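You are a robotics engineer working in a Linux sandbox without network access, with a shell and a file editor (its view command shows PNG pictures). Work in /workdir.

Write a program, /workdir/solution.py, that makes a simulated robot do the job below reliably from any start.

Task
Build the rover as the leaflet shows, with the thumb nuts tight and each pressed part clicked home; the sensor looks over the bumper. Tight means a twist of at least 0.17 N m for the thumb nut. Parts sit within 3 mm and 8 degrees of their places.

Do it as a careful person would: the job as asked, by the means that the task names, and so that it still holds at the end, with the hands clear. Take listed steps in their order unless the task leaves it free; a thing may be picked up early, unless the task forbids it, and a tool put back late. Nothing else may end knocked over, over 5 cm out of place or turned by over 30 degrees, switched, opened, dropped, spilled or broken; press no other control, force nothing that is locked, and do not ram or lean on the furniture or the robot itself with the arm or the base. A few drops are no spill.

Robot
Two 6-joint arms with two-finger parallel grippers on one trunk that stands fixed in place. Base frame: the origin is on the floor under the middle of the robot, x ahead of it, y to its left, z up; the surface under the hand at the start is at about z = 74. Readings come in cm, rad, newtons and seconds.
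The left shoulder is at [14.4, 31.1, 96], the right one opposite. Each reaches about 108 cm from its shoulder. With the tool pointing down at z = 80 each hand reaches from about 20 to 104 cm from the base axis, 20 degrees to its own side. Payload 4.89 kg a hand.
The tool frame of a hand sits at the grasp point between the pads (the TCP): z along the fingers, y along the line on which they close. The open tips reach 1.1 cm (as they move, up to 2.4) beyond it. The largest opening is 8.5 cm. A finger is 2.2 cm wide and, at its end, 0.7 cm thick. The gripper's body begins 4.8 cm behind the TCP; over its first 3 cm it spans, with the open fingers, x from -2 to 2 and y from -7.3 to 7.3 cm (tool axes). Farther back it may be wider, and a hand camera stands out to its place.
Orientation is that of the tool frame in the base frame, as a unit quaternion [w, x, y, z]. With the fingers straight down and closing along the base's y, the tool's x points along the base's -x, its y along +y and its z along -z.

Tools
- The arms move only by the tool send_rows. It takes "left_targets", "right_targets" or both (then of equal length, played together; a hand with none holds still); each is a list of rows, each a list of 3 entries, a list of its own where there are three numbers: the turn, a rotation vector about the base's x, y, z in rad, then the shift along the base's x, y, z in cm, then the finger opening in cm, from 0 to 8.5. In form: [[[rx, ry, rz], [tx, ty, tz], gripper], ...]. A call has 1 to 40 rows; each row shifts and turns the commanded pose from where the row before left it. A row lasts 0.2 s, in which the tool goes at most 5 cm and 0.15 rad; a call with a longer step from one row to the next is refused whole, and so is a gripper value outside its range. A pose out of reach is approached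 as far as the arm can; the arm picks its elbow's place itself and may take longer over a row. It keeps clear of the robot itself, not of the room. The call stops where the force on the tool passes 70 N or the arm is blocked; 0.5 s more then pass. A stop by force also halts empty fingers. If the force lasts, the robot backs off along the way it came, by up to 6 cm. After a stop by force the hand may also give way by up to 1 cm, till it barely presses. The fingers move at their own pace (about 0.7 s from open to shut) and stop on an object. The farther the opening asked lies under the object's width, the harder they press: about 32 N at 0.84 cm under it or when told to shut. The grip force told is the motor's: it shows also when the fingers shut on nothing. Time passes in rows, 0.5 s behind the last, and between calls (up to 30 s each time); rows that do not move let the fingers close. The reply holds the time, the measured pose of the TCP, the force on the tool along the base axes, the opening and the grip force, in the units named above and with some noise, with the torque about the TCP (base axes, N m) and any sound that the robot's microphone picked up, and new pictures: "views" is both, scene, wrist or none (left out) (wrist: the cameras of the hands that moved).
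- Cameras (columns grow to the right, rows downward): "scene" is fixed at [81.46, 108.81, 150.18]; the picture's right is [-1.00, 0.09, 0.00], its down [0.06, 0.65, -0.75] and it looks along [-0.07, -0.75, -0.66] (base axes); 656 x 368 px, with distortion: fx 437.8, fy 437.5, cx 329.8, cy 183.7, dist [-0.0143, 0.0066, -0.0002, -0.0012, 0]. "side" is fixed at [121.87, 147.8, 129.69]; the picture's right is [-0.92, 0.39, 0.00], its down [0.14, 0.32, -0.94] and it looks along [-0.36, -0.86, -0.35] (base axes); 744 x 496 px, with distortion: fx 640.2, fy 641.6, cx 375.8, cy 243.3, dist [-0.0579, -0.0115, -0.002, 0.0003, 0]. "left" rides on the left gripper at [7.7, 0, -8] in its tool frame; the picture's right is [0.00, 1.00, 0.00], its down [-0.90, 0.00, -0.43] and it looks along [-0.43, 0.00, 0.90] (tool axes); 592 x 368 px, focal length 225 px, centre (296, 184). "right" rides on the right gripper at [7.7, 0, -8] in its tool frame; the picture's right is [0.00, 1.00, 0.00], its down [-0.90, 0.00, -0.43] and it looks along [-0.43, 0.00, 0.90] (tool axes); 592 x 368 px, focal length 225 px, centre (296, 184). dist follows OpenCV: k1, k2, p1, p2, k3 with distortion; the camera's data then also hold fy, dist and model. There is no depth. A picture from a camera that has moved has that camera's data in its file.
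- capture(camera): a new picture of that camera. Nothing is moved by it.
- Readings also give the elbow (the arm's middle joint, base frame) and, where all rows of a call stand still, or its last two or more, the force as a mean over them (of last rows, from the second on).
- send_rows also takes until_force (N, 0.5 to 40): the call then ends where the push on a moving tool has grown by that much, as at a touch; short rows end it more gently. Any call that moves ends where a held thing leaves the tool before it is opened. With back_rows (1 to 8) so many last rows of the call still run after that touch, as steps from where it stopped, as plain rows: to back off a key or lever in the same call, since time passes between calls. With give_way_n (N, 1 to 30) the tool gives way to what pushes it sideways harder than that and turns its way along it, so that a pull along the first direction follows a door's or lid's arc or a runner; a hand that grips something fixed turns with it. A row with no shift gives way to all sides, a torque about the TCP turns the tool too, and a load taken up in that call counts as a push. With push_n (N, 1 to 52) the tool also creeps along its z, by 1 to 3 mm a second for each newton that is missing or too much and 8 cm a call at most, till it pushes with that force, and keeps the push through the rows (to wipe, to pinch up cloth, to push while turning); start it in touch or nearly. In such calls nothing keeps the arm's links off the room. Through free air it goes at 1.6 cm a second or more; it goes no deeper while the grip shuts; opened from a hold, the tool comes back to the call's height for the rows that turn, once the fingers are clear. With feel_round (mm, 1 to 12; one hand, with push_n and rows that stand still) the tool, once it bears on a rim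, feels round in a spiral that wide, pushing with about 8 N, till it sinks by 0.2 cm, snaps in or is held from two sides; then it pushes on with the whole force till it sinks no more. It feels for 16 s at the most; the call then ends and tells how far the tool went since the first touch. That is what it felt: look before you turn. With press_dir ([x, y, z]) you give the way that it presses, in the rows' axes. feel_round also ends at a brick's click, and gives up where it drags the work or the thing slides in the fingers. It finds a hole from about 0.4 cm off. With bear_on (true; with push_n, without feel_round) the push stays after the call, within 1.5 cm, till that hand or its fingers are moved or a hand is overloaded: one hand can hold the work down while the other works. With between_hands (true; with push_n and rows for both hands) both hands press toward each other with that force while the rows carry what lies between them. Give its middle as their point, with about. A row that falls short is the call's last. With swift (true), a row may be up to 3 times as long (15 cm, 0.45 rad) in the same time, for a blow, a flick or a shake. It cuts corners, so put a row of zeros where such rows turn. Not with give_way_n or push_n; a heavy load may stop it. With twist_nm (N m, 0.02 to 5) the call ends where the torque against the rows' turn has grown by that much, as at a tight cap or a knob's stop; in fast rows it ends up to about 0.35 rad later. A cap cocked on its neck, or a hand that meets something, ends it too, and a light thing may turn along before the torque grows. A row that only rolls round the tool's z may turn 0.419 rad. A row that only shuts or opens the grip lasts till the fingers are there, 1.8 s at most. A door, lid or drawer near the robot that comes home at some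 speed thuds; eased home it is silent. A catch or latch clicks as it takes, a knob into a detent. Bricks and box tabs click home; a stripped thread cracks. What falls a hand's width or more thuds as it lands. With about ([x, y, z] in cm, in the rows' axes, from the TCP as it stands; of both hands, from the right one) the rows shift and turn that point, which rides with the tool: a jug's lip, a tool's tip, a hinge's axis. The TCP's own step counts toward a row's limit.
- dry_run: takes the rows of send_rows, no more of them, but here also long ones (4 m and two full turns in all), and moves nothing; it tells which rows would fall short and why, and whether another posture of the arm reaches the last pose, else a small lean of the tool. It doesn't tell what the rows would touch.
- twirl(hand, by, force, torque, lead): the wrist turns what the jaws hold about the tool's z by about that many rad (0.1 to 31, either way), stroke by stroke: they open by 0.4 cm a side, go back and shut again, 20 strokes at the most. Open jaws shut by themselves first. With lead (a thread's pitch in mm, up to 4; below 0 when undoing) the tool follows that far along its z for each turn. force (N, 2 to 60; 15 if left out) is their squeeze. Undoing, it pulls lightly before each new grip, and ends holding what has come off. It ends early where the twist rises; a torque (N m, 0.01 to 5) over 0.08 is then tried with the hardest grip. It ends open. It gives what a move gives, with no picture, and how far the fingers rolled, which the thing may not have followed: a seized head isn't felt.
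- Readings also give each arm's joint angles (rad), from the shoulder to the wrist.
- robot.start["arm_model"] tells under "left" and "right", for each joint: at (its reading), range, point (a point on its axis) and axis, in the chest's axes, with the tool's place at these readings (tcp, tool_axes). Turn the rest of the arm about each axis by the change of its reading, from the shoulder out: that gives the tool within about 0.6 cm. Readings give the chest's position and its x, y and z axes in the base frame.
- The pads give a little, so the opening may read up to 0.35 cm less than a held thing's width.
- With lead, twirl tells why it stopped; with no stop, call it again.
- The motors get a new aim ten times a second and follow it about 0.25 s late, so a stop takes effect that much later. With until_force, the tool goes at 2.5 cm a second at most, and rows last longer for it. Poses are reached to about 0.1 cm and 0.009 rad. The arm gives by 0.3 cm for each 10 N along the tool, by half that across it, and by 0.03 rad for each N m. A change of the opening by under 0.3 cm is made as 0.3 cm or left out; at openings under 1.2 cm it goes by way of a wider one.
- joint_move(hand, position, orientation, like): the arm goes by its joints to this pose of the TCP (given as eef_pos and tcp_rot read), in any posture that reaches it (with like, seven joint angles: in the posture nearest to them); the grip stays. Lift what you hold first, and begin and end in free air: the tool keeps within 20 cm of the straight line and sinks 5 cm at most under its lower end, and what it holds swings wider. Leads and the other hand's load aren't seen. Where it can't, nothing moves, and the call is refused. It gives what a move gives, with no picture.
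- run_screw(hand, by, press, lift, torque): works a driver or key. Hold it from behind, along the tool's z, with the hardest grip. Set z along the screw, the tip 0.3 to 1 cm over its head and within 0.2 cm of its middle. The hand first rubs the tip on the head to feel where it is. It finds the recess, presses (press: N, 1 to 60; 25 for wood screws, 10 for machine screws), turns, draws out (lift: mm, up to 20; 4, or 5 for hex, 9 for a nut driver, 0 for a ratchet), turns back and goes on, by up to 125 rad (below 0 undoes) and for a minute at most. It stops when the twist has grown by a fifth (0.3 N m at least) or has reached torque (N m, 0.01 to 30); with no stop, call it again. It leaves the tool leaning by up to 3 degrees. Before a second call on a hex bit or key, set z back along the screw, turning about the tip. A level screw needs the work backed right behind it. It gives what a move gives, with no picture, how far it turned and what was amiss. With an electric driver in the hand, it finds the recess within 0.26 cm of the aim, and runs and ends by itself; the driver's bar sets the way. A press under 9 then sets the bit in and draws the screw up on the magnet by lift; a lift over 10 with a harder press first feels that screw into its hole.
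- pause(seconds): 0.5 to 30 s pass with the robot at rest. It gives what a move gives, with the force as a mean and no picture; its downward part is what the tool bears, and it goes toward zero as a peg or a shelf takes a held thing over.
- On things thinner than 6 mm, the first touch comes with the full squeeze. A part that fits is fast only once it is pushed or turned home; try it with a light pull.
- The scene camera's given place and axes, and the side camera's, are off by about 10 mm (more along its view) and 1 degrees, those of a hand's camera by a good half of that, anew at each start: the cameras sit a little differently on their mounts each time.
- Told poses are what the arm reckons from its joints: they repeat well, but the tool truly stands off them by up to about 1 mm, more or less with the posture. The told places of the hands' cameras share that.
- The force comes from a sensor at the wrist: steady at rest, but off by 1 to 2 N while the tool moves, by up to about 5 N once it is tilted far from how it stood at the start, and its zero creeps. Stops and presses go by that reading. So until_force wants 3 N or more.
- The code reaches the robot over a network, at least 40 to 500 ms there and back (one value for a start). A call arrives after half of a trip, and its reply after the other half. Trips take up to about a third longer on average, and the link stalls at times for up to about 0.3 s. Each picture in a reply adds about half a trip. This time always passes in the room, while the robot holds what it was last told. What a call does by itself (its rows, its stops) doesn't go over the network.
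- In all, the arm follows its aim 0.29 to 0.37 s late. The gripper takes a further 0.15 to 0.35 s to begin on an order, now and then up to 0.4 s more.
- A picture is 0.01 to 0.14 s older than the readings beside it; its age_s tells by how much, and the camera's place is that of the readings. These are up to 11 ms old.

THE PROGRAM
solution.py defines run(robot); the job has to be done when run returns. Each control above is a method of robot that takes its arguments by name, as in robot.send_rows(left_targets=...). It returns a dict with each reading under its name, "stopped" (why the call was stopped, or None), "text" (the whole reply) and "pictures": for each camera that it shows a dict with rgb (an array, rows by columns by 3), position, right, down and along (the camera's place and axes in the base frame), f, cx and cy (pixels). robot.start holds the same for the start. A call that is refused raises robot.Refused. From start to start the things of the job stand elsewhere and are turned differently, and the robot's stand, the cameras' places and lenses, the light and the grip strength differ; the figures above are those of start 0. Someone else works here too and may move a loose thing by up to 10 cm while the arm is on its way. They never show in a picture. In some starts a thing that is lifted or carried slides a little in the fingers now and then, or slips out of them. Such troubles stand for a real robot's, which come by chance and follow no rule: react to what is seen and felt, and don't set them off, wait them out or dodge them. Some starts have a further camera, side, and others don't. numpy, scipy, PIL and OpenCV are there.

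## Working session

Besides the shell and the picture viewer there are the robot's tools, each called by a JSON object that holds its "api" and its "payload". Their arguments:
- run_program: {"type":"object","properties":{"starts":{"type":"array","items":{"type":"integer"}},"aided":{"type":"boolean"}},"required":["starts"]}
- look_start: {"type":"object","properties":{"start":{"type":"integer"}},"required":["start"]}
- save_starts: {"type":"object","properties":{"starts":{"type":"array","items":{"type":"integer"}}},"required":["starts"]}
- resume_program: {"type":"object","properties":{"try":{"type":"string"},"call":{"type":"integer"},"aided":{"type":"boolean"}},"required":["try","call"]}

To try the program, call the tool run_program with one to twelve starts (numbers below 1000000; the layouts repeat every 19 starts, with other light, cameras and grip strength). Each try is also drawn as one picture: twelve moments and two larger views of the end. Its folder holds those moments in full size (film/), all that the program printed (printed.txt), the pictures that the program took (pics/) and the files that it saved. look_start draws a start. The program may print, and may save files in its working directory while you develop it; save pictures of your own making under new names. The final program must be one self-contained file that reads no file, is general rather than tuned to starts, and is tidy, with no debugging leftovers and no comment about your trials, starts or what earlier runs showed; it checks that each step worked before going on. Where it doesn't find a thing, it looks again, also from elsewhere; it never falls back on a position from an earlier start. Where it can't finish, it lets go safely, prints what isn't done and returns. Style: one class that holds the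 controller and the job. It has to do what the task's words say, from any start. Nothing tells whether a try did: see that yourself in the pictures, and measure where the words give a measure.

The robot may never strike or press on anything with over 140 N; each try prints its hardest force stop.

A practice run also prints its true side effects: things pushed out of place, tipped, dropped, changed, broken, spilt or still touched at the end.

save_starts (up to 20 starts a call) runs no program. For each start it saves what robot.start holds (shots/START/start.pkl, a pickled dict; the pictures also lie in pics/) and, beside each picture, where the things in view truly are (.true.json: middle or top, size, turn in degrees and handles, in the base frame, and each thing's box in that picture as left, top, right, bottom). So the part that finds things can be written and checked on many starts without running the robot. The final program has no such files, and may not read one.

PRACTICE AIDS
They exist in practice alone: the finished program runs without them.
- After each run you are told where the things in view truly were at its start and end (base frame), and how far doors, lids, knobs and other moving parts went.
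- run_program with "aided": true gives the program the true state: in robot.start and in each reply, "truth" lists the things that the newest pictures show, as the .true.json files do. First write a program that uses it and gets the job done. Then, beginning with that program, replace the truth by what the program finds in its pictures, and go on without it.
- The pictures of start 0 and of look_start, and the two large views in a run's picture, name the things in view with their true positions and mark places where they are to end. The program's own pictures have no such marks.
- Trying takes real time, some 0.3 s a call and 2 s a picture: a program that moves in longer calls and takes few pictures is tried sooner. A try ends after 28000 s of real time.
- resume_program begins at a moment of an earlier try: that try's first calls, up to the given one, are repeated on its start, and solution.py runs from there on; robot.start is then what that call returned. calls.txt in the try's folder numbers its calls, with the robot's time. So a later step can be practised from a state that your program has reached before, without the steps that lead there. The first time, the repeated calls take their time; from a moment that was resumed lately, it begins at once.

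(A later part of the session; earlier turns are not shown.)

```bash
cd /workdir && wc -l src/*.py && ls dev runs | head -80 && dev/ev 028_start17 00 30
```

```text
  182 src/a_geo.py
  193 src/b_parts.py
  509 src/c_vision.py
  246 src/d_arm.py
  679 src/f_job.py
 1809 total
dev:
ba0.py
base.py
build.py
c1.pkl
c1.py
c2.pkl
c2.py
c3.py
c4.py
c5.py
c6.py
c7.py
c8.py
core.py
crop.py
d1.pkl
d1.py
d2.py
d3.pkl
d3.py
dims.py
drop.py
ds.py
e1.py
e2.py
e3.py
e4.py
ev
fs.py
g1.py
g2.py
g3.py
geo.py
hooks.py
inject.py
kin0.py
lg
lib.py
mc.py
ml.py
ml2.py
models_dev.py
mont.py
ortho.py
rank.py
roll.py
sh.py
sv.py
track.py
w1.pkl
w10.pkl
w11.pkl
w12.pkl
w2.pkl
w3.pkl
w4.pkl
w5.pkl
w6.pkl
w7.pkl
w8.pkl
w9.pkl

runs:
002_start0
003_start0
004_start0
005_start1
005_start10
005_start11
005_start12
005_start2
005_start3
005_start4
005_start5
005_start6
005_start7
005_start8
005_start9
006_start0
 == 00_motor after call 22
 pick motor at [98.7 45.2 74.] up1.0 w2.4 lean5
#31 SETDOWN motor [88.9 43.4 75.2] lost False lean 5
#31 pick motor at [88.9 43.4 74.] up1.0 w2.4 lean0
1.0 -0.0 #54 SITS motor True sup0.7 d [-0.0 -0. 0.0] r[1.1 1.1 0.1] fast False
#54 == 01_motor after call 54
#54 pick motor at [102.2 40.4 74.] up1.0 w2.4 lean10
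#65 SETDOWN motor [88.9 43.5 75.2] lost False lean 10
#65 pick motor at [88.9 43.5 74.] up1.0 w2.4 lean0
#71 the motor slipped out of the fingers.
#99 FOUND motor [80.3 47.0 75.2] up[-0. 0. 1.] like0.7 TRUE [80.3, 47.2, 75.2] tilt 90
#99 pick motor at [80.3 47.0 74.] up1.0 w2.4 lean0
#188 FOUND clip [93.1 6.8 75.5] up[-0.9 0.0 0.4] like0.4 TRUE [91.9, 53.0, 75.5] tilt 0
#188 pick motor at [80.3 47.0 74.] up1.0 w2.4 lean0
1.0 -0.0 #207 SITS motor True sup0.6 d [0.0 0.0 -0.0] r[-0.5 0.9 0.] fast False
#207 == 02_clip after call 207
#207 pick clip at [91.9 52.9 74.] up1.0 w4.2 lean0
0.0 #227 SITS clip True sup0.6 d [0.0 -0. 0.0] r[-0. 0.5 -0.2] fast True
#227 == 03_clip after call 227
#227 DRAG clip [93.1 6.8 75.5]
#227 the clip is out of reach.
#324 FOUND clip [93.1 6.9 75.6] up[-0.8 0.0 0.4] like0.5 TRUE [90.9, 29.6, 77.0] tilt 0
#324 DRAG clip [93.1 6.9 75.6]
#324 the clip is out of reach.
#387 FOUND clip [101.6 15.5 75.8] up[-0.2 -0.0 0.9] like0.4 TRUE [90.9, 29.6, 77.0] tilt 0
#387 DRAG clip [101.6 15.5 75.8]
#387 the clip is out of reach.
#473 FOUND clip [102.3 15.8 75.8] up[0.3 -0.0 0.9] like0.4 TRUE [90.9, 29.6, 77.0] tilt 0
#473 DRAG clip [102.3 15.8 75.8]
#473 the clip is out of reach.
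```

```bash
cd /workdir && cat dev/build.py && cat src/a_geo.py
```

```text
import sys,glob
# build.py [final | script.py] 
s=''.join(open(f).read() for f in sorted(glob.glob('/workdir/src/[a-z]_*.py')))
if sys.argv[1:]!=['final']:
    s+='\nVERBOSE=%s\n'%('-v' in sys.argv)+open('/workdir/dev/hooks.py').read()
    for f in sys.argv[1:]:
        if f.endswith('.py'): s+='\n'+open(f).read()
open('/workdir/solution.py','w').write(s); compile(s,'s','exec')
"""Builds the practice rover with the left hand, step by step as its leaflet shows.

Lengths are in cm and angles in rad. Poses are 4 x 4 transforms in the robot's base frame.
Each part is a union of coloured convex solids. That model is matched to the pictures of the
hand camera, first by its colours and then by its edges, and it also serves to plan grips.
"""
from functools import lru_cache
from itertools import product
from types import SimpleNamespace as Record

import cv2
import numpy as np
from numpy.linalg import inv as inverse
from scipy.spatial.transform import Rotation

X, Y, Z = np.eye(3)
TURN = 2 * np.pi
TABLE_HEIGHT = 74.0


# ------------------------------------------------------------------------------------ frames

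def unit(vector):
    return np.asarray(vector, float) / np.linalg.norm(vector)


def frame(shift=(0, 0, 0), turn=(0, 0, 0)):
    """Transform from a shift and a rotation vector."""
    pose = np.eye(4)
    pose[:3, :3] = Rotation.from_rotvec(np.asarray(turn, float)).as_matrix()
    pose[:3, 3] = shift
    return pose


def upright(x, y, z, yaw=0.0):
    return frame((x, y, z), yaw * Z)


def apply(pose, points):
    return np.asarray(points, float) @ pose[:3, :3].T + pose[:3, 3]


def shifted(pose, shift):
    result = pose.copy()
    result[:3, 3] += shift
    return result


def turn_of(pose):
    return Rotation.from_matrix(pose[:3, :3]).as_rotvec()


def turn_between(a, b):
    """The shortest rotation vector that takes direction a to direction b."""
    axis = np.cross(a, b)
    sine = np.linalg.norm(axis)
    return axis * np.arctan2(sine, np.dot(a, b)) / max(sine, 1e-9)


def distance(a, b):
    return float(np.linalg.norm(a[:3, 3] - b[:3, 3]))


def heading(vector):
    return float(np.arctan2(vector[1], vector[0]))


def along(angle):
    return np.array([np.cos(angle), np.sin(angle), 0.0])


def wrap(angle, period=TURN):
    return (angle + period / 2) % period - period / 2


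# ------------------------------------------------------------------------------------ shapes

def outline(width, depth, radius):
    """Corners of a rectangle with rounded corners."""
    points = []
    for k, (sx, sy) in enumerate(((1, 1), (-1, 1), (-1, -1), (1, -1))):
        for a in (k + np.linspace(0, 1, 5 if radius else 1)) * TURN / 4:
            points.append((sx * (width / 2 - radius) + radius * np.cos(a),
                           sy * (depth / 2 - radius) + radius * np.sin(a)))
    return np.array(points)


def span(limits):
    return (-limits, limits) if np.isscalar(limits) else limits


def block(colour, x, y, z, radius=0.0, bevel=0.0):
    """Box within the limits (one number means plus and minus), with round corners and a bevel."""
    x, y, z = span(x), span(y), span(z)
    rings = []
    for height, inset in [(z[0], 0), (z[1] - bevel, 0)] + [(z[1], bevel)] * (bevel > 0):
        ring = outline(np.ptp(x) - 2 * inset, np.ptp(y) - 2 * inset, radius and radius - inset)
        rings.append(np.c_[ring + [np.mean(x), np.mean(y)], np.full(len(ring), height)])
    return colour, np.array(rings)


def turned(colour, profile, at=(0, 0, 0), axis=2, sides=20):
    """Solid of revolution from (height, radius) pairs along one of the axes."""
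    a = np.arange(sides) * TURN / sides
    rings = np.array([np.c_[r * np.cos(a), r * np.sin(a), np.full(sides, h)] for h, r in profile])
    return colour, np.roll(rings, axis + 1, axis=2) + at


def peg(colour, x, y, z, radius, bevel=0.1):
    profile = [(z[0], radius), (z[1] - bevel, radius), (z[1], radius - bevel)]
    return turned(colour, profile, (x, y, 0), sides=12)


def spot(colour, x, y, z, radius):
    return turned(colour, [(z - 0.004, radius), (z + 0.004, radius)], (x, y, 0), sides=16)


def moved(pose, solid):
    return solid[0], apply(pose, solid[1])


def make_shape(*solids):
    """Planes (for rays and distances) and edges (for fitting) of a union of convex solids."""
    planes, ends, faces, owner, first = [], [], [], [], [0]
    for index, (_, rings) in enumerate(solids):
        m, n, _ = rings.shape
        after = np.roll(rings, -1, axis=1)
        caps = [np.cross(rings[i] - rings[i, 0], after[i] - rings[i, 0]).sum(0) for i in (0, -1)]
        normal = np.vstack([np.cross(after[1:] - rings[:-1], rings[1:] - after[:-1]).reshape(-1, 3), caps])
        point = np.vstack([rings[:-1].reshape(-1, 3), rings[0, 0], rings[-1, 0]])
        normal /= np.linalg.norm(normal, axis=1, keepdims=True)
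        normal *= np.sign((normal * (point - rings.mean((0, 1)))).sum(1))[:, None]
        side = first[-1] + np.arange((m - 1) * n).reshape(m - 1, n)
        stack = np.vstack([np.full(n, side.max() + 1), side, np.full(n, side.max() + 2)])
        planes.append(np.c_[normal, (normal * point).sum(1)])
        ends += [np.stack([rings, after], 2).reshape(-1, 2, 3),
                 np.stack([rings[:-1], rings[1:]], 2).reshape(-1, 2, 3)]
        faces += [np.c_[stack[:-1].ravel(), stack[1:].ravel()],
                  np.c_[side.ravel(), np.roll(side, 1, axis=1).ravel()]]
        owner += [index] * ((2 * m - 1) * n)
        first.append(first[-1] + len(normal))
    planes, ends, faces = np.vstack(planes), np.vstack(ends), np.vstack(faces)
    middles = np.array([rings.mean((0, 1)) for _, rings in solids])
    radii = [np.linalg.norm(rings - middle, axis=2).max() for (_, rings), middle in zip(solids, middles)]
    low, high = ends.min((0, 1)), ends.max((0, 1))
    return Record(rings=[rings for _, rings in solids], planes=planes, first=first, ends=ends, faces=faces,
                  owner=np.array(owner), sharp=np.prod(planes[faces, :3], axis=1).sum(1) < 0.5,
                  colours=np.array([colour for colour, _ in solids]), middles=middles, radii=np.array(radii),
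                  corners=np.array(list(product(*zip(low, high)))), middle=(low + high) / 2,
                  radius=np.linalg.norm(high - low) / 2)


def cast(shape, origin, rays):
    """Distance, solid and plane of the first hit of each unit ray (inf, -1, -1 for a miss)."""
    depth = np.full(len(rays), np.inf)
    solid, plane = np.full((2, len(rays)), -1)
    toward = shape.middles - origin
    near = (toward ** 2).sum(1) - (rays @ toward.T) ** 2 < shape.radii ** 2
    room = shape.planes[:, 3] - shape.planes[:, :3] @ origin
    for k in np.flatnonzero(near.any(0)):
        which, own = np.flatnonzero(near[:, k]), slice(*shape.first[k:k + 2])
        slope = rays[which] @ shape.planes[own, :3].T + 1e-12
        run = room[own] / slope
        entries = np.where(slope < 0, run, -np.inf)
        entry = entries.max(1)
        hit = (entry > 0) & (entry < np.where(slope > 0, run, np.inf).min(1)) & (entry < depth[which])
        which = which[hit]
        depth[which], solid[which], plane[which] = entry[hit], k, own.start + entries[hit].argmax(1)
    return depth, solid, plane


def room_around(thing, points, enough):
    """How far the nearest of the points keeps from the thing, up to the room that is enough."""
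    shape = thing.shape
    points = apply(inverse(thing.pose), points)
    points = points[((points > shape.corners[0] - enough) & (points < shape.corners[-1] + enough)).all(1)]
    if not len(points):
        return enough
    outside = points @ shape.planes[:, :3].T - shape.planes[:, 3]
    return min(enough, np.maximum.reduceat(outside, shape.first[:-1], axis=1).min())
```

```bash
cd /workdir && cat src/b_parts.py src/d_arm.py
```

```text
# ------------------------------------------------------------------------------------ the parts

BLUE, BLACK, GREY, YELLOW, ORANGE, RED, GREEN, PURPLE, TEAL, WOOD, BRASS = range(11)
SIDES = (-1, 1)
STUDS = ((-4.6, -4.6), (4.6, -4.6), (0.0, 8.2))
DECK_Y, DECK_RISER = 1.7, 1.6
RACK_SLOTS = ((-2.75, 0, 3.62), (2.75, 0, 3.62))


def chassis_solids():
    """The origin lies on the table under the axle; the front is toward -y."""
    yield block(GREY, 5.95, (-8.68, 9.37), (1.22, 1.5))
    yield block(BLACK, 5.7, 1.25, (1.5, 1.65))
    yield block(BLACK, 0.52, 1.63, (1.5, 2.85))
    for x, y in STUDS:
        yield peg(GREY, x, y, (1.5, 6.93), 0.23)
    for s in SIDES:
        yield peg(GREY, 3.0 * s, -7.5, (1.5, 2.68), 0.29)
        yield block(BLACK, (5.7 * s, 5.95 * s), 1.25, (1.5, 2.1))
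        yield block(BLACK, 1.08, (1.27 * s, 1.63 * s), (1.5, 2.36))
        yield block(BLACK, (3.63 * s, 3.88 * s), (2.63, 6.79), (1.5, 2.28))
        for y in (2.63, 6.54):
            yield block(BLACK, (1.44 * s, 3.63 * s), (y, y + 0.25), (1.5, 2.28))
        for t in SIDES:
            yield block(BLACK, (3.43 * s, 5.65 * s), (1.27 * t, 1.64 * t), (1.5, 2.66))
            for x in (3.27, 5.49):
                yield block(BLACK, (x * s, (x + 0.26) * s), (1.64 * t, 2.13 * t), (1.5, 2.18))


def rack_solids():
    yield block(WOOD, 5.5, 4.0, (0, 0.6))
    for (x, _, _), s in product(RACK_SLOTS, SIDES):
        yield block(WOOD, (x + s, x + 1.35 * s), 1.65, (0.6, 1.7))
        yield block(WOOD, (x - 1, x + 1), (1.85 * s, 2.2 * s), (0.6, 1.25))


def wheel_solids():
    """The axle runs along x, with the cap toward +x."""
    return [turned(colour, [(x0, r), (x1, r)], axis=0, sides=28) for colour, x0, x1, r in (
        (BLACK, -0.85, 0.85, 2.8), (GREY, -0.86, 0.86, 2.2), (ORANGE, 0.86, 0.88, 0.9), (BLACK, -0.87, -0.86, 0.26))]


SHAPES = {
    'chassis': make_shape(*chassis_solids()),
    'motor': make_shape(
        block(YELLOW, (-0.63, 1.52), 1.2, (0, 2.4)),
        *[turned(colour, [(x0, r), (x1, r)], 1.2 * Z, axis=0) for colour, x0, x1, r in (
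            (BLACK, -3.4, -3.08, 1.18), (GREY, -3.08, -0.63, 1.2),
            (BRASS, 1.52, 2.17, 0.5), (GREY, 2.17, 3.35, 0.2))]),
    'clip': make_shape(
        block(ORANGE, 0.9, 2.09, (2.73, 3.1)),
        *[block(ORANGE, 0.9, (1.74 * s, 2.09 * s), (0, 2.73)) for s in SIDES]),
    'wheel': make_shape(*wheel_solids()),
    'rack': make_shape(*rack_solids()),
    'full rack': make_shape(
        *rack_solids(), *[moved(frame(slot), solid) for slot in RACK_SLOTS for solid in wheel_solids()[:2]]),
    'riser': make_shape(
        block(WOOD, 4.0, 6.0, (0, 0.5)), *[block(WOOD, 4.0, (3.6 * s, 4.8 * s), (0.5, DECK_RISER)) for s in SIDES]),
    'bumper': make_shape(block(RED, 5.58, 1.1, (0, 2.2), 0.5), *[spot(BLACK, 3.0 * s, 0, 0, 0.35) for s in SIDES]),
    'battery': make_shape(
        block(GREEN, 3.45, 1.67, (0, 2.2), 0.4, 0.2),
        block(GREY, 2.15, 1.17, (2.2, 2.204)),
        *[block(GREEN, (x - 0.33, x + 0.33), 0.67, (2.204, 2.208)) for x in (-1.05, 0, 1.05)]),
    'spacer': make_shape(turned(GREY, [(0, 0.8), (3.6, 0.8)]), *[spot(BLACK, 0, 0, z, 0.29) for z in (0, 3.6)]),
    'deck': make_shape(
        block(PURPLE, 5.8, 7.8, (0, 0.4), 0.8),
        block(BLACK, 2.0, (-0.3, 0.9), (0.4, 1.47), bevel=0.1),
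        block(BLACK, 1.1, (-6.8, -6.2), (0.4, 1.25), bevel=0.1),
        peg(GREY, -4.2, 5.7, (0.4, 1.3), 0.6), peg(BRASS, 4.2, 5.7, (0.4, 1.33), 0.28),
        *[spot(BLACK, x, y - DECK_Y, 0.4, 0.32) for x, y in STUDS]),
    'nut': make_shape(
        turned(BRASS, [(0.3, 1.22), (1.2, 1.22)]), turned(BRASS, [(0, 0.7), (0.3, 0.7)]),
        *[spot(BLACK, 0, 0, z, 0.25) for z in (0, 1.2)]),
    'sensor': make_shape(
        block(TEAL, 2.1, 0.8, (0, 2.8), 0.3),
        *[turned(colour, [(y0, r), (y1, r)], (1.15 * s, 0, 1.82), axis=1, sides=16) for s in SIDES
          for colour, y0, y1, r in ((GREY, -1.3, -0.8, 0.75), (BLACK, -1.305, -1.3, 0.59))]),
    'controller': make_shape(
        block(GREY, 2.8, 2.38, (0, 2.08), 0.27), block(BLACK, 2.18, (-0.19, 1.97), (2.08, 2.084)),
        *[spot(colour, x, -1.31, 2.08, 0.37) for colour, x in ((GREEN, -1.4), (BLACK, 0), (RED, 1.4))]),
    'antenna': make_shape(
        turned(BRASS, [(0, 1.05), (1.04, 1.05)]),
        turned(BLACK, [(1.04, 0.72), (3.26, 0.72), (3.78, 0.43)], sides=16),
        turned(BLACK, [(3.78, 0.43), (7.47, 0.33), (7.6, 0.2)], sides=16)),
    'beacon': make_shape(
        turned(BLACK, [(0, 1.14), (1.0, 1.14)]),
        turned(ORANGE, [(1.0, 1.09), (2.33, 1.09), (3.07, 0.88), (3.3, 0.3)])),
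    'leaflet': make_shape(moved(frame(0.55 * Z, -0.51 * X), block(GREY, 21.0, (0, 1.0), (0, 29.7)))),
}
# The turns about their upright and about their x axis after which things look the same again.
YAW_PERIODS = {'chassis': TURN, 'deck': TURN, 'full rack': np.pi, 'bumper': np.pi, 'battery': np.pi, 'clip': np.pi,
               'controller': TURN, 'sensor': TURN, 'motor': TURN, 'wheel': TURN,
               'beacon': 0, 'antenna': 0, 'nut': 0, 'spacer': 0}
ROLL_PERIODS = {'wheel': 1e-6, 'motor': TURN / 4, 'spacer': np.pi}


def make_thing(kind, pose):
    return Record(kind=kind, shape=SHAPES[kind], pose=pose, lost=False,
                  trusted=kind in ('leaflet', 'riser', 'full rack'))


def placed(thing, pose):
    """A trial copy of the thing at another pose."""
    return Record(kind=thing.kind, shape=thing.shape, pose=pose)


def centre_of(thing):
    return apply(thing.pose, thing.shape.middle)


def above_table(thing):
    return (thing.shape.ends[:, 0] @ thing.pose[2, :3]).min() + thing.pose[2, 3] - TABLE_HEIGHT


def grounded(thing):
    return shifted(thing.pose, -above_table(thing) * Z)


def stands(thing):
    return thing.pose[2, 2] > 0.98


def levelled(thing):
    """The thing's pose, tilted about its centre till it is upright or upside down."""
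    tilt = turn_between(thing.pose[:3, 2], np.copysign(Z, thing.pose[2, 2]))
    return frame(centre_of(thing), tilt) @ frame(-centre_of(thing)) @ thing.pose


def righted(kind, pose, up):
    """Of the poses in which a part looks the same, the one whose top points most nearly up."""
    x, y, z = up @ pose[:3, :3]
    period, middle = ROLL_PERIODS.get(kind, TURN), SHAPES[kind].middle
    roll = np.arctan2(-y, z) - wrap(np.arctan2(-y, z), period)
    spin = np.arctan2(y, x) if YAW_PERIODS[kind] == 0 and abs(z) < 0.9 else 0.0
    return pose @ frame(middle, spin * Z) @ frame(turn=roll * X) @ frame(-middle)


def among(thing, things):
    return any(thing is other for other in things)


def joined(things):
    """The things as one body, in the frame of the first."""
    home = inverse(things[0].pose)
    solids = [moved(home @ thing.pose, solid)
              for thing in things for solid in zip(thing.shape.colours, thing.shape.rings)]
    return Record(kind=things[0].kind, shape=make_shape(*solids), pose=things[0].pose)


@lru_cache(maxsize=None)
def surface(kind):
    """Points all over the surface of a kind of thing."""
    shape = SHAPES[kind]
    spacing = max(0.35, shape.radius / 22)
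    points = []
    for rings in shape.rings:
        rings = np.array([rings[0] * 0 + rings[0].mean(0), *rings, rings[-1] * 0 + rings[-1].mean(0)])
        for a, b, c, d in zip(*[r.reshape(-1, 3) for side in (rings[:-1], rings[1:])
                                for r in (side, np.roll(side, 1, axis=1))]):
            u, v = (np.linspace(0, 1, 2 + int(np.linalg.norm(sides, axis=1).max() / spacing))
                    for sides in ([a - b, c - d], [a - c, b - d]))
            near, far = a + np.outer(u, b - a), c + np.outer(u, d - c)
            points.append((near + v[:, None, None] * (far - near)).reshape(-1, 3))
    points = np.vstack(points)
    return points[np.unique(np.rint(points / (0.6 * spacing)), axis=0, return_index=True)[1]]


def cloud_of(things):
    return np.vstack([np.zeros((0, 3))] + [apply(thing.pose, surface(thing.kind)) for thing in things])


def finger_tip(gap):
    """How far the finger tips reach beyond the TCP at this opening."""
    return np.sqrt(5.61 ** 2 - (gap / 2 - 0.6) ** 2) - 3.16


def finger_solids(gap):
    half, tip = gap / 2, finger_tip(gap)
    root = tip - 3.75
    for s in SIDES:
        yield block(BLACK, 1.1, (half * s, (half + 0.7) * s), (root, tip))
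        yield block(BLACK, 0.75, ((half + 0.7) * s, (half + 1.25) * s), (root, tip - 0.8))
        yield BLACK, np.array([block(BLACK, x, (inner * s, outer * s), (z, z))[1][0] for x, inner, outer, z in (
            (1.75, half, half + 1.7, root), (1.75, half * 0.9, half + 3.2, root - 1.4))])
        yield BLACK, np.array([block(BLACK, x, (inner * s, outer * s), (z, z))[1][0] for x, inner, outer, z in (
            (1.9, half * 0.9, half + 3.2, root - 1.4), (1.9, 0.5, 6 + 0.16 * gap, -8.5))])


@lru_cache(maxsize=None)
def finger_shape(gap):
    return make_shape(*finger_solids(gap), block(BLACK, 2.0, 4.0, (-9.5, -4.8)))


# ------------------------------------------------------------------------------------ the arms

SHOULDERS = {'left': np.array([6.0, 42.0, 96.0]), 'right': np.array([6.0, -42.0, 96.0])}
UPPER_ARM, FOREARM, WRIST_OFFSET, WRIST_LINK, TOOL_LENGTH = 42.5, 39.2, 13.4, 10.0, 24.2
ARM_RADIUS = 6.0


def posture(hand, tool):
    """The arm at this tool pose: reach to spare, roll and bend of the wrist, and points along it."""
    mirror = np.array([1, 1 if hand == 'left' else -1, 1])
    wrist = (apply(tool, -TOOL_LENGTH * Z) - SHOULDERS[hand]) * mirror
    plane = frame(turn=(heading(wrist) + np.arcsin(WRIST_OFFSET / max(np.hypot(*wrist[:2]), 20))) * Z)[:3, :3]
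    wrist, axes = wrist @ plane, plane.T @ (tool[:3, :3] * np.outer(mirror, mirror))
    link = unit([-axes[2, 2], 0, axes[0, 2]])
    knee = (wrist - WRIST_LINK * link) * [1, 0, 1]
    stretch = np.linalg.norm(knee)
    bend = np.arccos(min(1, (stretch ** 2 + UPPER_ARM ** 2 - FOREARM ** 2) / (2 * stretch * UPPER_ARM)))
    elbow = UPPER_ARM * apply(frame(turn=-bend * Y), knee / stretch)
    chain = np.array([elbow, knee, wrist - WRIST_LINK * link, wrist, wrist + 9 * axes[:, 2]])
    return Record(spare=UPPER_ARM + FOREARM - stretch, askew=abs(axes[1, 2]),
                  roll=np.arctan2(link @ axes[:, 1], -link @ axes[:, 0]) * mirror[1],
                  chain=chain @ plane.T * mirror + SHOULDERS[hand])


def reachable(hand, tool, spare=0.8):
    arm = posture(hand, tool)
    return spare < arm.spare < 60 and abs(arm.roll) < 2.9 and arm.askew < 0.9


@lru_cache(maxsize=None)
def gripper_shape(gap):
    """The fingers as they are, and the body and the camera with a margin."""
    return make_shape(*finger_solids(gap), block(BLACK, 2.1, 4.1, (-9.5, -4.8)),
                      turned(BLACK, [(-16, 4.4), (-8.5, 4.4)], sides=10),
                      block(BLACK, (-6.2, 10.8), 2.8, (-12.5, -7.2)))


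@lru_cache(maxsize=None)
def tips_shape(gap):
    return make_shape(*list(finger_solids(gap))[::4])


def clearance(hand, tool, gap, cloud, enough=1.0):
    """The room that gripper and arm keep from the table and the points, up to what is enough."""
    gripper = Record(shape=gripper_shape(round(gap, 1)), pose=tool)
    chain = posture(hand, tool).chain
    room = min(room_around(gripper, cloud, enough), chain[:, 2].min() - ARM_RADIUS - TABLE_HEIGHT,
               above_table(gripper) + 0.75 * (above_table(gripper) > 0.2))
    high = cloud[cloud[:, 2] > chain[:, 2].min() - ARM_RADIUS - enough]
    for a, b in zip(chain, chain[1:]) if len(high) else ():
        share = np.clip((high - a) @ (b - a) / ((b - a) @ (b - a)), 0, 1)
        room = min(room, np.linalg.norm(high - a - np.outer(share, b - a), axis=1).min() - ARM_RADIUS)
    return room


def route(hand, start, goal, stride):
    """Poses from start to goal, a row apart; the tool rolls the way that the wrist allows."""
    swing = turn_between(start[:3, 2], goal[:3, 2])
    roll = turn_of(inverse(frame(turn=swing) @ start) @ goal)[2]
    allowed = posture(hand, goal).roll - posture(hand, start).roll
    roll = allowed + wrap(roll - allowed)
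    count = int(np.ceil(max(distance(start, goal) / stride, np.hypot(np.linalg.norm(swing), roll) / 0.145, 1)))
    poses = []
    for share in np.arange(1, count + 1) / count:
        poses.append(frame(turn=share * swing) @ start @ frame(turn=share * roll * Z))
        poses[-1][:3, 3] = (1 - share) * start[:3, 3] + share * goal[:3, 3]
    return poses


def drawn_in(hand, tool, spare):
    """The tool moved toward the shoulder till the arm has this much reach to spare."""
    return shifted(tool, min(posture(hand, tool).spare - spare, 0) * along(outward(hand, tool[:3, 3])))


def pointing(yaw, lean=0.0):
    """The tool pointing down, but leaning toward yaw, with the camera on the far side from that."""
    return frame(turn=yaw * Z) @ frame(turn=(np.pi - lean) * Y)


def backed(tool, way):
    """The tool drawn back along its fingers."""
    return tool @ frame(-way * Z)


def vantage(point, away, yaw, lean):
    """The tool pose from which the camera sees the point, clear of the fingers, from so far away."""
    tool = pointing(yaw, lean)
    return shifted(tool, point - apply(tool @ LENS, away * unit([0, -0.15, 1])))


def outward(hand, point):
    return heading(point - SHOULDERS[hand])


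# ------------------------------------------------------------------------------------ grips

def pinch(width, middle, turns, seating=None, bites=(1.2, 0.9, 0.6, 0.3)):
    """Two faces to hold a part by: across its y axis, turned by any one of the turns.

    A bite is how far the finger tips go past the middle. The seating one is for putting the
    part in its place; a pinch without it only serves to carry the part.
    """
    return Record(width=width, frames=[frame(middle, turn) for turn in turns], seating=seating, bites=bites)


# How far the tool can tilt near the table: at all, and with the camera underneath.
MOST_TILT, MOST_TILT_ON_CAMERA = 1.05, 0.7
ACROSS, ENDWISE = [0 * Z], [TURN / 4 * Z]
ALL_ROUND = np.outer(np.radians(range(0, 180, 15)), Z)
PINCHES = {
    'motor': [pinch(2.4, (0.45, 0, 1.5), ACROSS, 0.3), pinch(2.4, (-1.7, 0, 1.0), ACROSS),
              pinch(6.75, (0, 0, 1.2), ENDWISE, bites=(0.7, 0.4))],
    'clip': [pinch(4.2, (0, 0, 2.3), ACROSS, 0.4), *[pinch(1.8, (0, 1.3 * s, 2.4), ENDWISE) for s in SIDES]],
    'wheel': [pinch(5.6, (0, 0, 0), ACROSS, 0.9),
              *[pinch(5.6, (0.4 * s, 0, 0), np.outer(np.radians(range(-90, 90, 5)), X), bites=(0.8, 0.4, 0.2))
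                for s in SIDES],
              pinch(1.8, (0, 0, 0), ENDWISE, bites=(0.3, -0.4, -1.0, -1.5, -2.0))],
    'bumper': [pinch(2.2, (0, 0, 1.2), ACROSS, 0.7),
               *[pinch(2.2, (x, 0, 1.1), [0 * X, TURN / 4 * X], bites=(0.7, -0.5)) for x in (0, -2.5, 2.5)]],
    'battery': [pinch(7.0, (0, 0, 1.4), ENDWISE, 0.35), *[pinch(3.4, (x, 0, 1.3), ACROSS) for x in (0, -1.3, 1.3)]],
    'spacer': [pinch(1.6, (0, 0, 2.4), ALL_ROUND, 0.4)],
    'deck': [pinch(1.2, (0, 0.3, 0.95), ACROSS, 0.4)],
    'nut': [pinch(2.5, (0, 0, 0.75), ALL_ROUND, 0.5, bites=(0.9, 0.6, 0.3, 0.1))],
    'sensor': [pinch(4.2, (0, 0, 1.9), ENDWISE, 0.4), pinch(2.1, (0, -0.25, 1.8), ACROSS)],
    'controller': [pinch(4.8, (0, 0, 1.1), ACROSS, 0.6), pinch(5.6, (0, 0, 1.1), ENDWISE, 0.6)],
    'antenna': [pinch(1.45, (0, 0, 2.0), ALL_ROUND, 0.8)],
    'beacon': [pinch(2.2, (0, 0, 1.2), ALL_ROUND, 0.8), pinch(2.2, (0, 0, 1.8), ALL_ROUND)],
}


def grips_of(faces, base, bite, pitch=0.0, aside=0.0, play=1.3):
    """Tool poses, in the part's frame, that take a pinch at a pitch about its axis, either way round."""
    pose = base @ frame(turn=(np.pi + pitch) * Y) @ frame((aside, 0, bite - finger_tip(faces.width)))
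    return [Record(pose=pose @ frame(turn=side * Z), width=faces.width,
                   opening=min(faces.width + play, 8.5), release=min(faces.width + 0.7, 8.5)) for side in (0, np.pi)]


def lean_of(tool):
    return float(np.arccos(np.clip(-tool[2, 2], -1, 1)))


def grip_cost(tool, gap, cloud, least):
    """How awkward it is to come down into this pose; inf where it can't be done."""
    if not all(reachable('left', backed(tool, way), 0.2) for way in (0, 4)):
        return np.inf
    arm = posture('left', tool)
    room = min(clearance('left', backed(tool, way), gap, cloud) for way in (0, 1.5, 3.5))
    return 2 * (1 - room) + 0.1 * arm.roll ** 2 + 0.6 * max(1.5 - arm.spare, 0) if room > least else np.inf


def seating_grips(part, target, cloud):
    """The best grip to pick the part up by, and the same as it is to be at the target; or None."""
    options = []
    alike = YAW_PERIODS[part.kind] < TURN
    for faces in PINCHES[part.kind]:
        if faces.seating and stands(part):
            grips = [grip for base in faces.frames for grip in grips_of(faces, base, faces.seating)]
            picks = [grip_cost(part.pose @ grip.pose, grip.opening, cloud, 0.3) for grip in grips]
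            places = [grip_cost(target @ grip.pose, grip.release, cloud, 0.05) for grip in grips]
            options += [(picks[i] + places[k], grips[i], grips[k])
                        for i, k in product(range(len(grips)), repeat=2) if alike or i == k]
    cost, pick, place = min(options, key=lambda option: option[0], default=(np.inf, None, None))
    return (pick, place) if cost < np.inf else None


def landing(kind, in_hand, gap):
    """How a held part can be set down on its foot, or else on a side: the cost, and the tool's tilt."""
    axes, size = righted(kind, in_hand, -Z)[:3, :3], np.ptp(SHAPES[kind].corners, axis=0)
    options = []
    for top in np.vstack([np.eye(3), -np.eye(3)]):
        wanted = turn_between(axes @ top, -Z)
        tilt = wanted / max(1, np.linalg.norm(wanted) / MOST_TILT, -wanted[1] / MOST_TILT_ON_CAMERA)
        tool = pointing(0.0) @ frame(turn=tilt)
        up = tool[2, :3] @ axes / size
        if up @ top > 1.2 * np.abs(up - top * (up @ top)).max():
            fall = (above_table(Record(shape=SHAPES[kind], pose=tool @ in_hand))
                    - above_table(Record(shape=gripper_shape(gap), pose=tool)))
            options.append((np.arccos(top[2]) + 2 * np.linalg.norm(wanted - tilt) + max(fall, 0), tilt))
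    return min(options, key=lambda option: option[0], default=(TURN, np.zeros(3)))


def carrying_grip(part, cloud, play=1.3, least=0.2):
    """A grip, leaning as little as may be, to pick the part up by and set it down upright; or None."""
    options = []
    for rank, faces in enumerate(PINCHES[part.kind]):
        for base, pitch in product(faces.frames, np.radians(range(-180, 180, 5))):
            tool = part.pose @ base @ frame(turn=(np.pi + pitch) * Y)
            lean, shallow = lean_of(tool), backed(tool, finger_tip(faces.width) - min(faces.bites))
            if lean < MOST_TILT + 0.05 and posture('left', shallow).spare > -0.3:
                options += [(2 * lean + 0.8 * (1.2 - bite) + 0.6 * abs(aside) + 0.3 * min(rank, 1),
                             (faces, base, bite, pitch, aside, play))
                            for bite, aside in product(faces.bites, (0, -0.6, 0.6) if lean > 0.4 else (0,))]
    best = (np.inf, None)
    near = cloud[np.linalg.norm(cloud - centre_of(part), axis=1) < part.shape.radius + 2]
    for cost, choice in sorted(options, key=lambda option: option[0]):
        if cost >= best[0]:
            break
        grips = grips_of(*choice)
        tips = Record(shape=tips_shape(grips[0].opening), pose=part.pose @ grips[0].pose)
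        for grip in grips if above_table(tips) > 0.2 and room_around(tips, near, 0.3) > least else ():
            tool = part.pose @ grip.pose
            if reachable('left', tool, 0.2) and above_table(Record(shape=gripper_shape(grip.width), pose=tool)) > 0.2:
                total = cost + 4 * landing(part.kind, inverse(grip.pose), grip.width)[0]
                total += grip_cost(tool, grip.opening, cloud, least) if total < best[0] else 0
                best = min(best, (total, grip), key=lambda option: option[0])
    return best[1]


def touching(point, cloud):
    """The handiest tool pose in which the shut finger tips rest on the point; or None."""
    best = (np.inf, None)
    for lean, yaw in product((0, 0.35, -0.35, 0.7, -0.7, -MOST_TILT), np.arange(24) * TURN / 24):
        tool = pointing(yaw, lean)
        tool = shifted(tool, point - apply(tool, [1.1 * np.sign(lean), 0, finger_tip(0)]))
        if 4 * abs(lean) < best[0]:
            best = min(best, (4 * abs(lean) + grip_cost(tool, 0, cloud, 0.1), tool), key=lambda option: option[0])
    return best[1]


def summit(part):
    """Of the highest points of a part, the one most nearly over its centre."""
    points = cloud_of([part])
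    points = points[points[:, 2] > points[:, 2].max() - 0.1]
    return points[np.linalg.norm((points - centre_of(part))[:, :2], axis=1).argmin()]


def drag_for(part, tool, cloud, on_top):
    """The level shift that drags the part, with the tool on it, into the open and within reach; or None."""
    def merit(shift):
        reach = np.linalg.norm((centre_of(part) + shift - SHOULDERS['left'])[:2])
        return room(shift) - 0.4 * max(reach - 90, 0) - 0.05 * np.linalg.norm(shift)

    def room(shift):
        return room_around(placed(part, shifted(part.pose, shift)), cloud, 5)

    best, least = (merit(0 * Z) + 0.3, None), min(room(0 * Z) - 0.15, 0.4)
    for angle in np.arange(24) * TURN / 24:
        for shift in np.outer(np.arange(1, 13), along(angle)):
            hand = shifted(tool, shift)
            if (room(shift) < least or not on_top(centre_of(part) + shift)
                    or not reachable('left', hand, 0.2) or clearance('left', hand, 0, cloud) < 0.1):
                break
            best = max(best, (merit(shift), shift), key=lambda option: option[0])
    return best[1]
```

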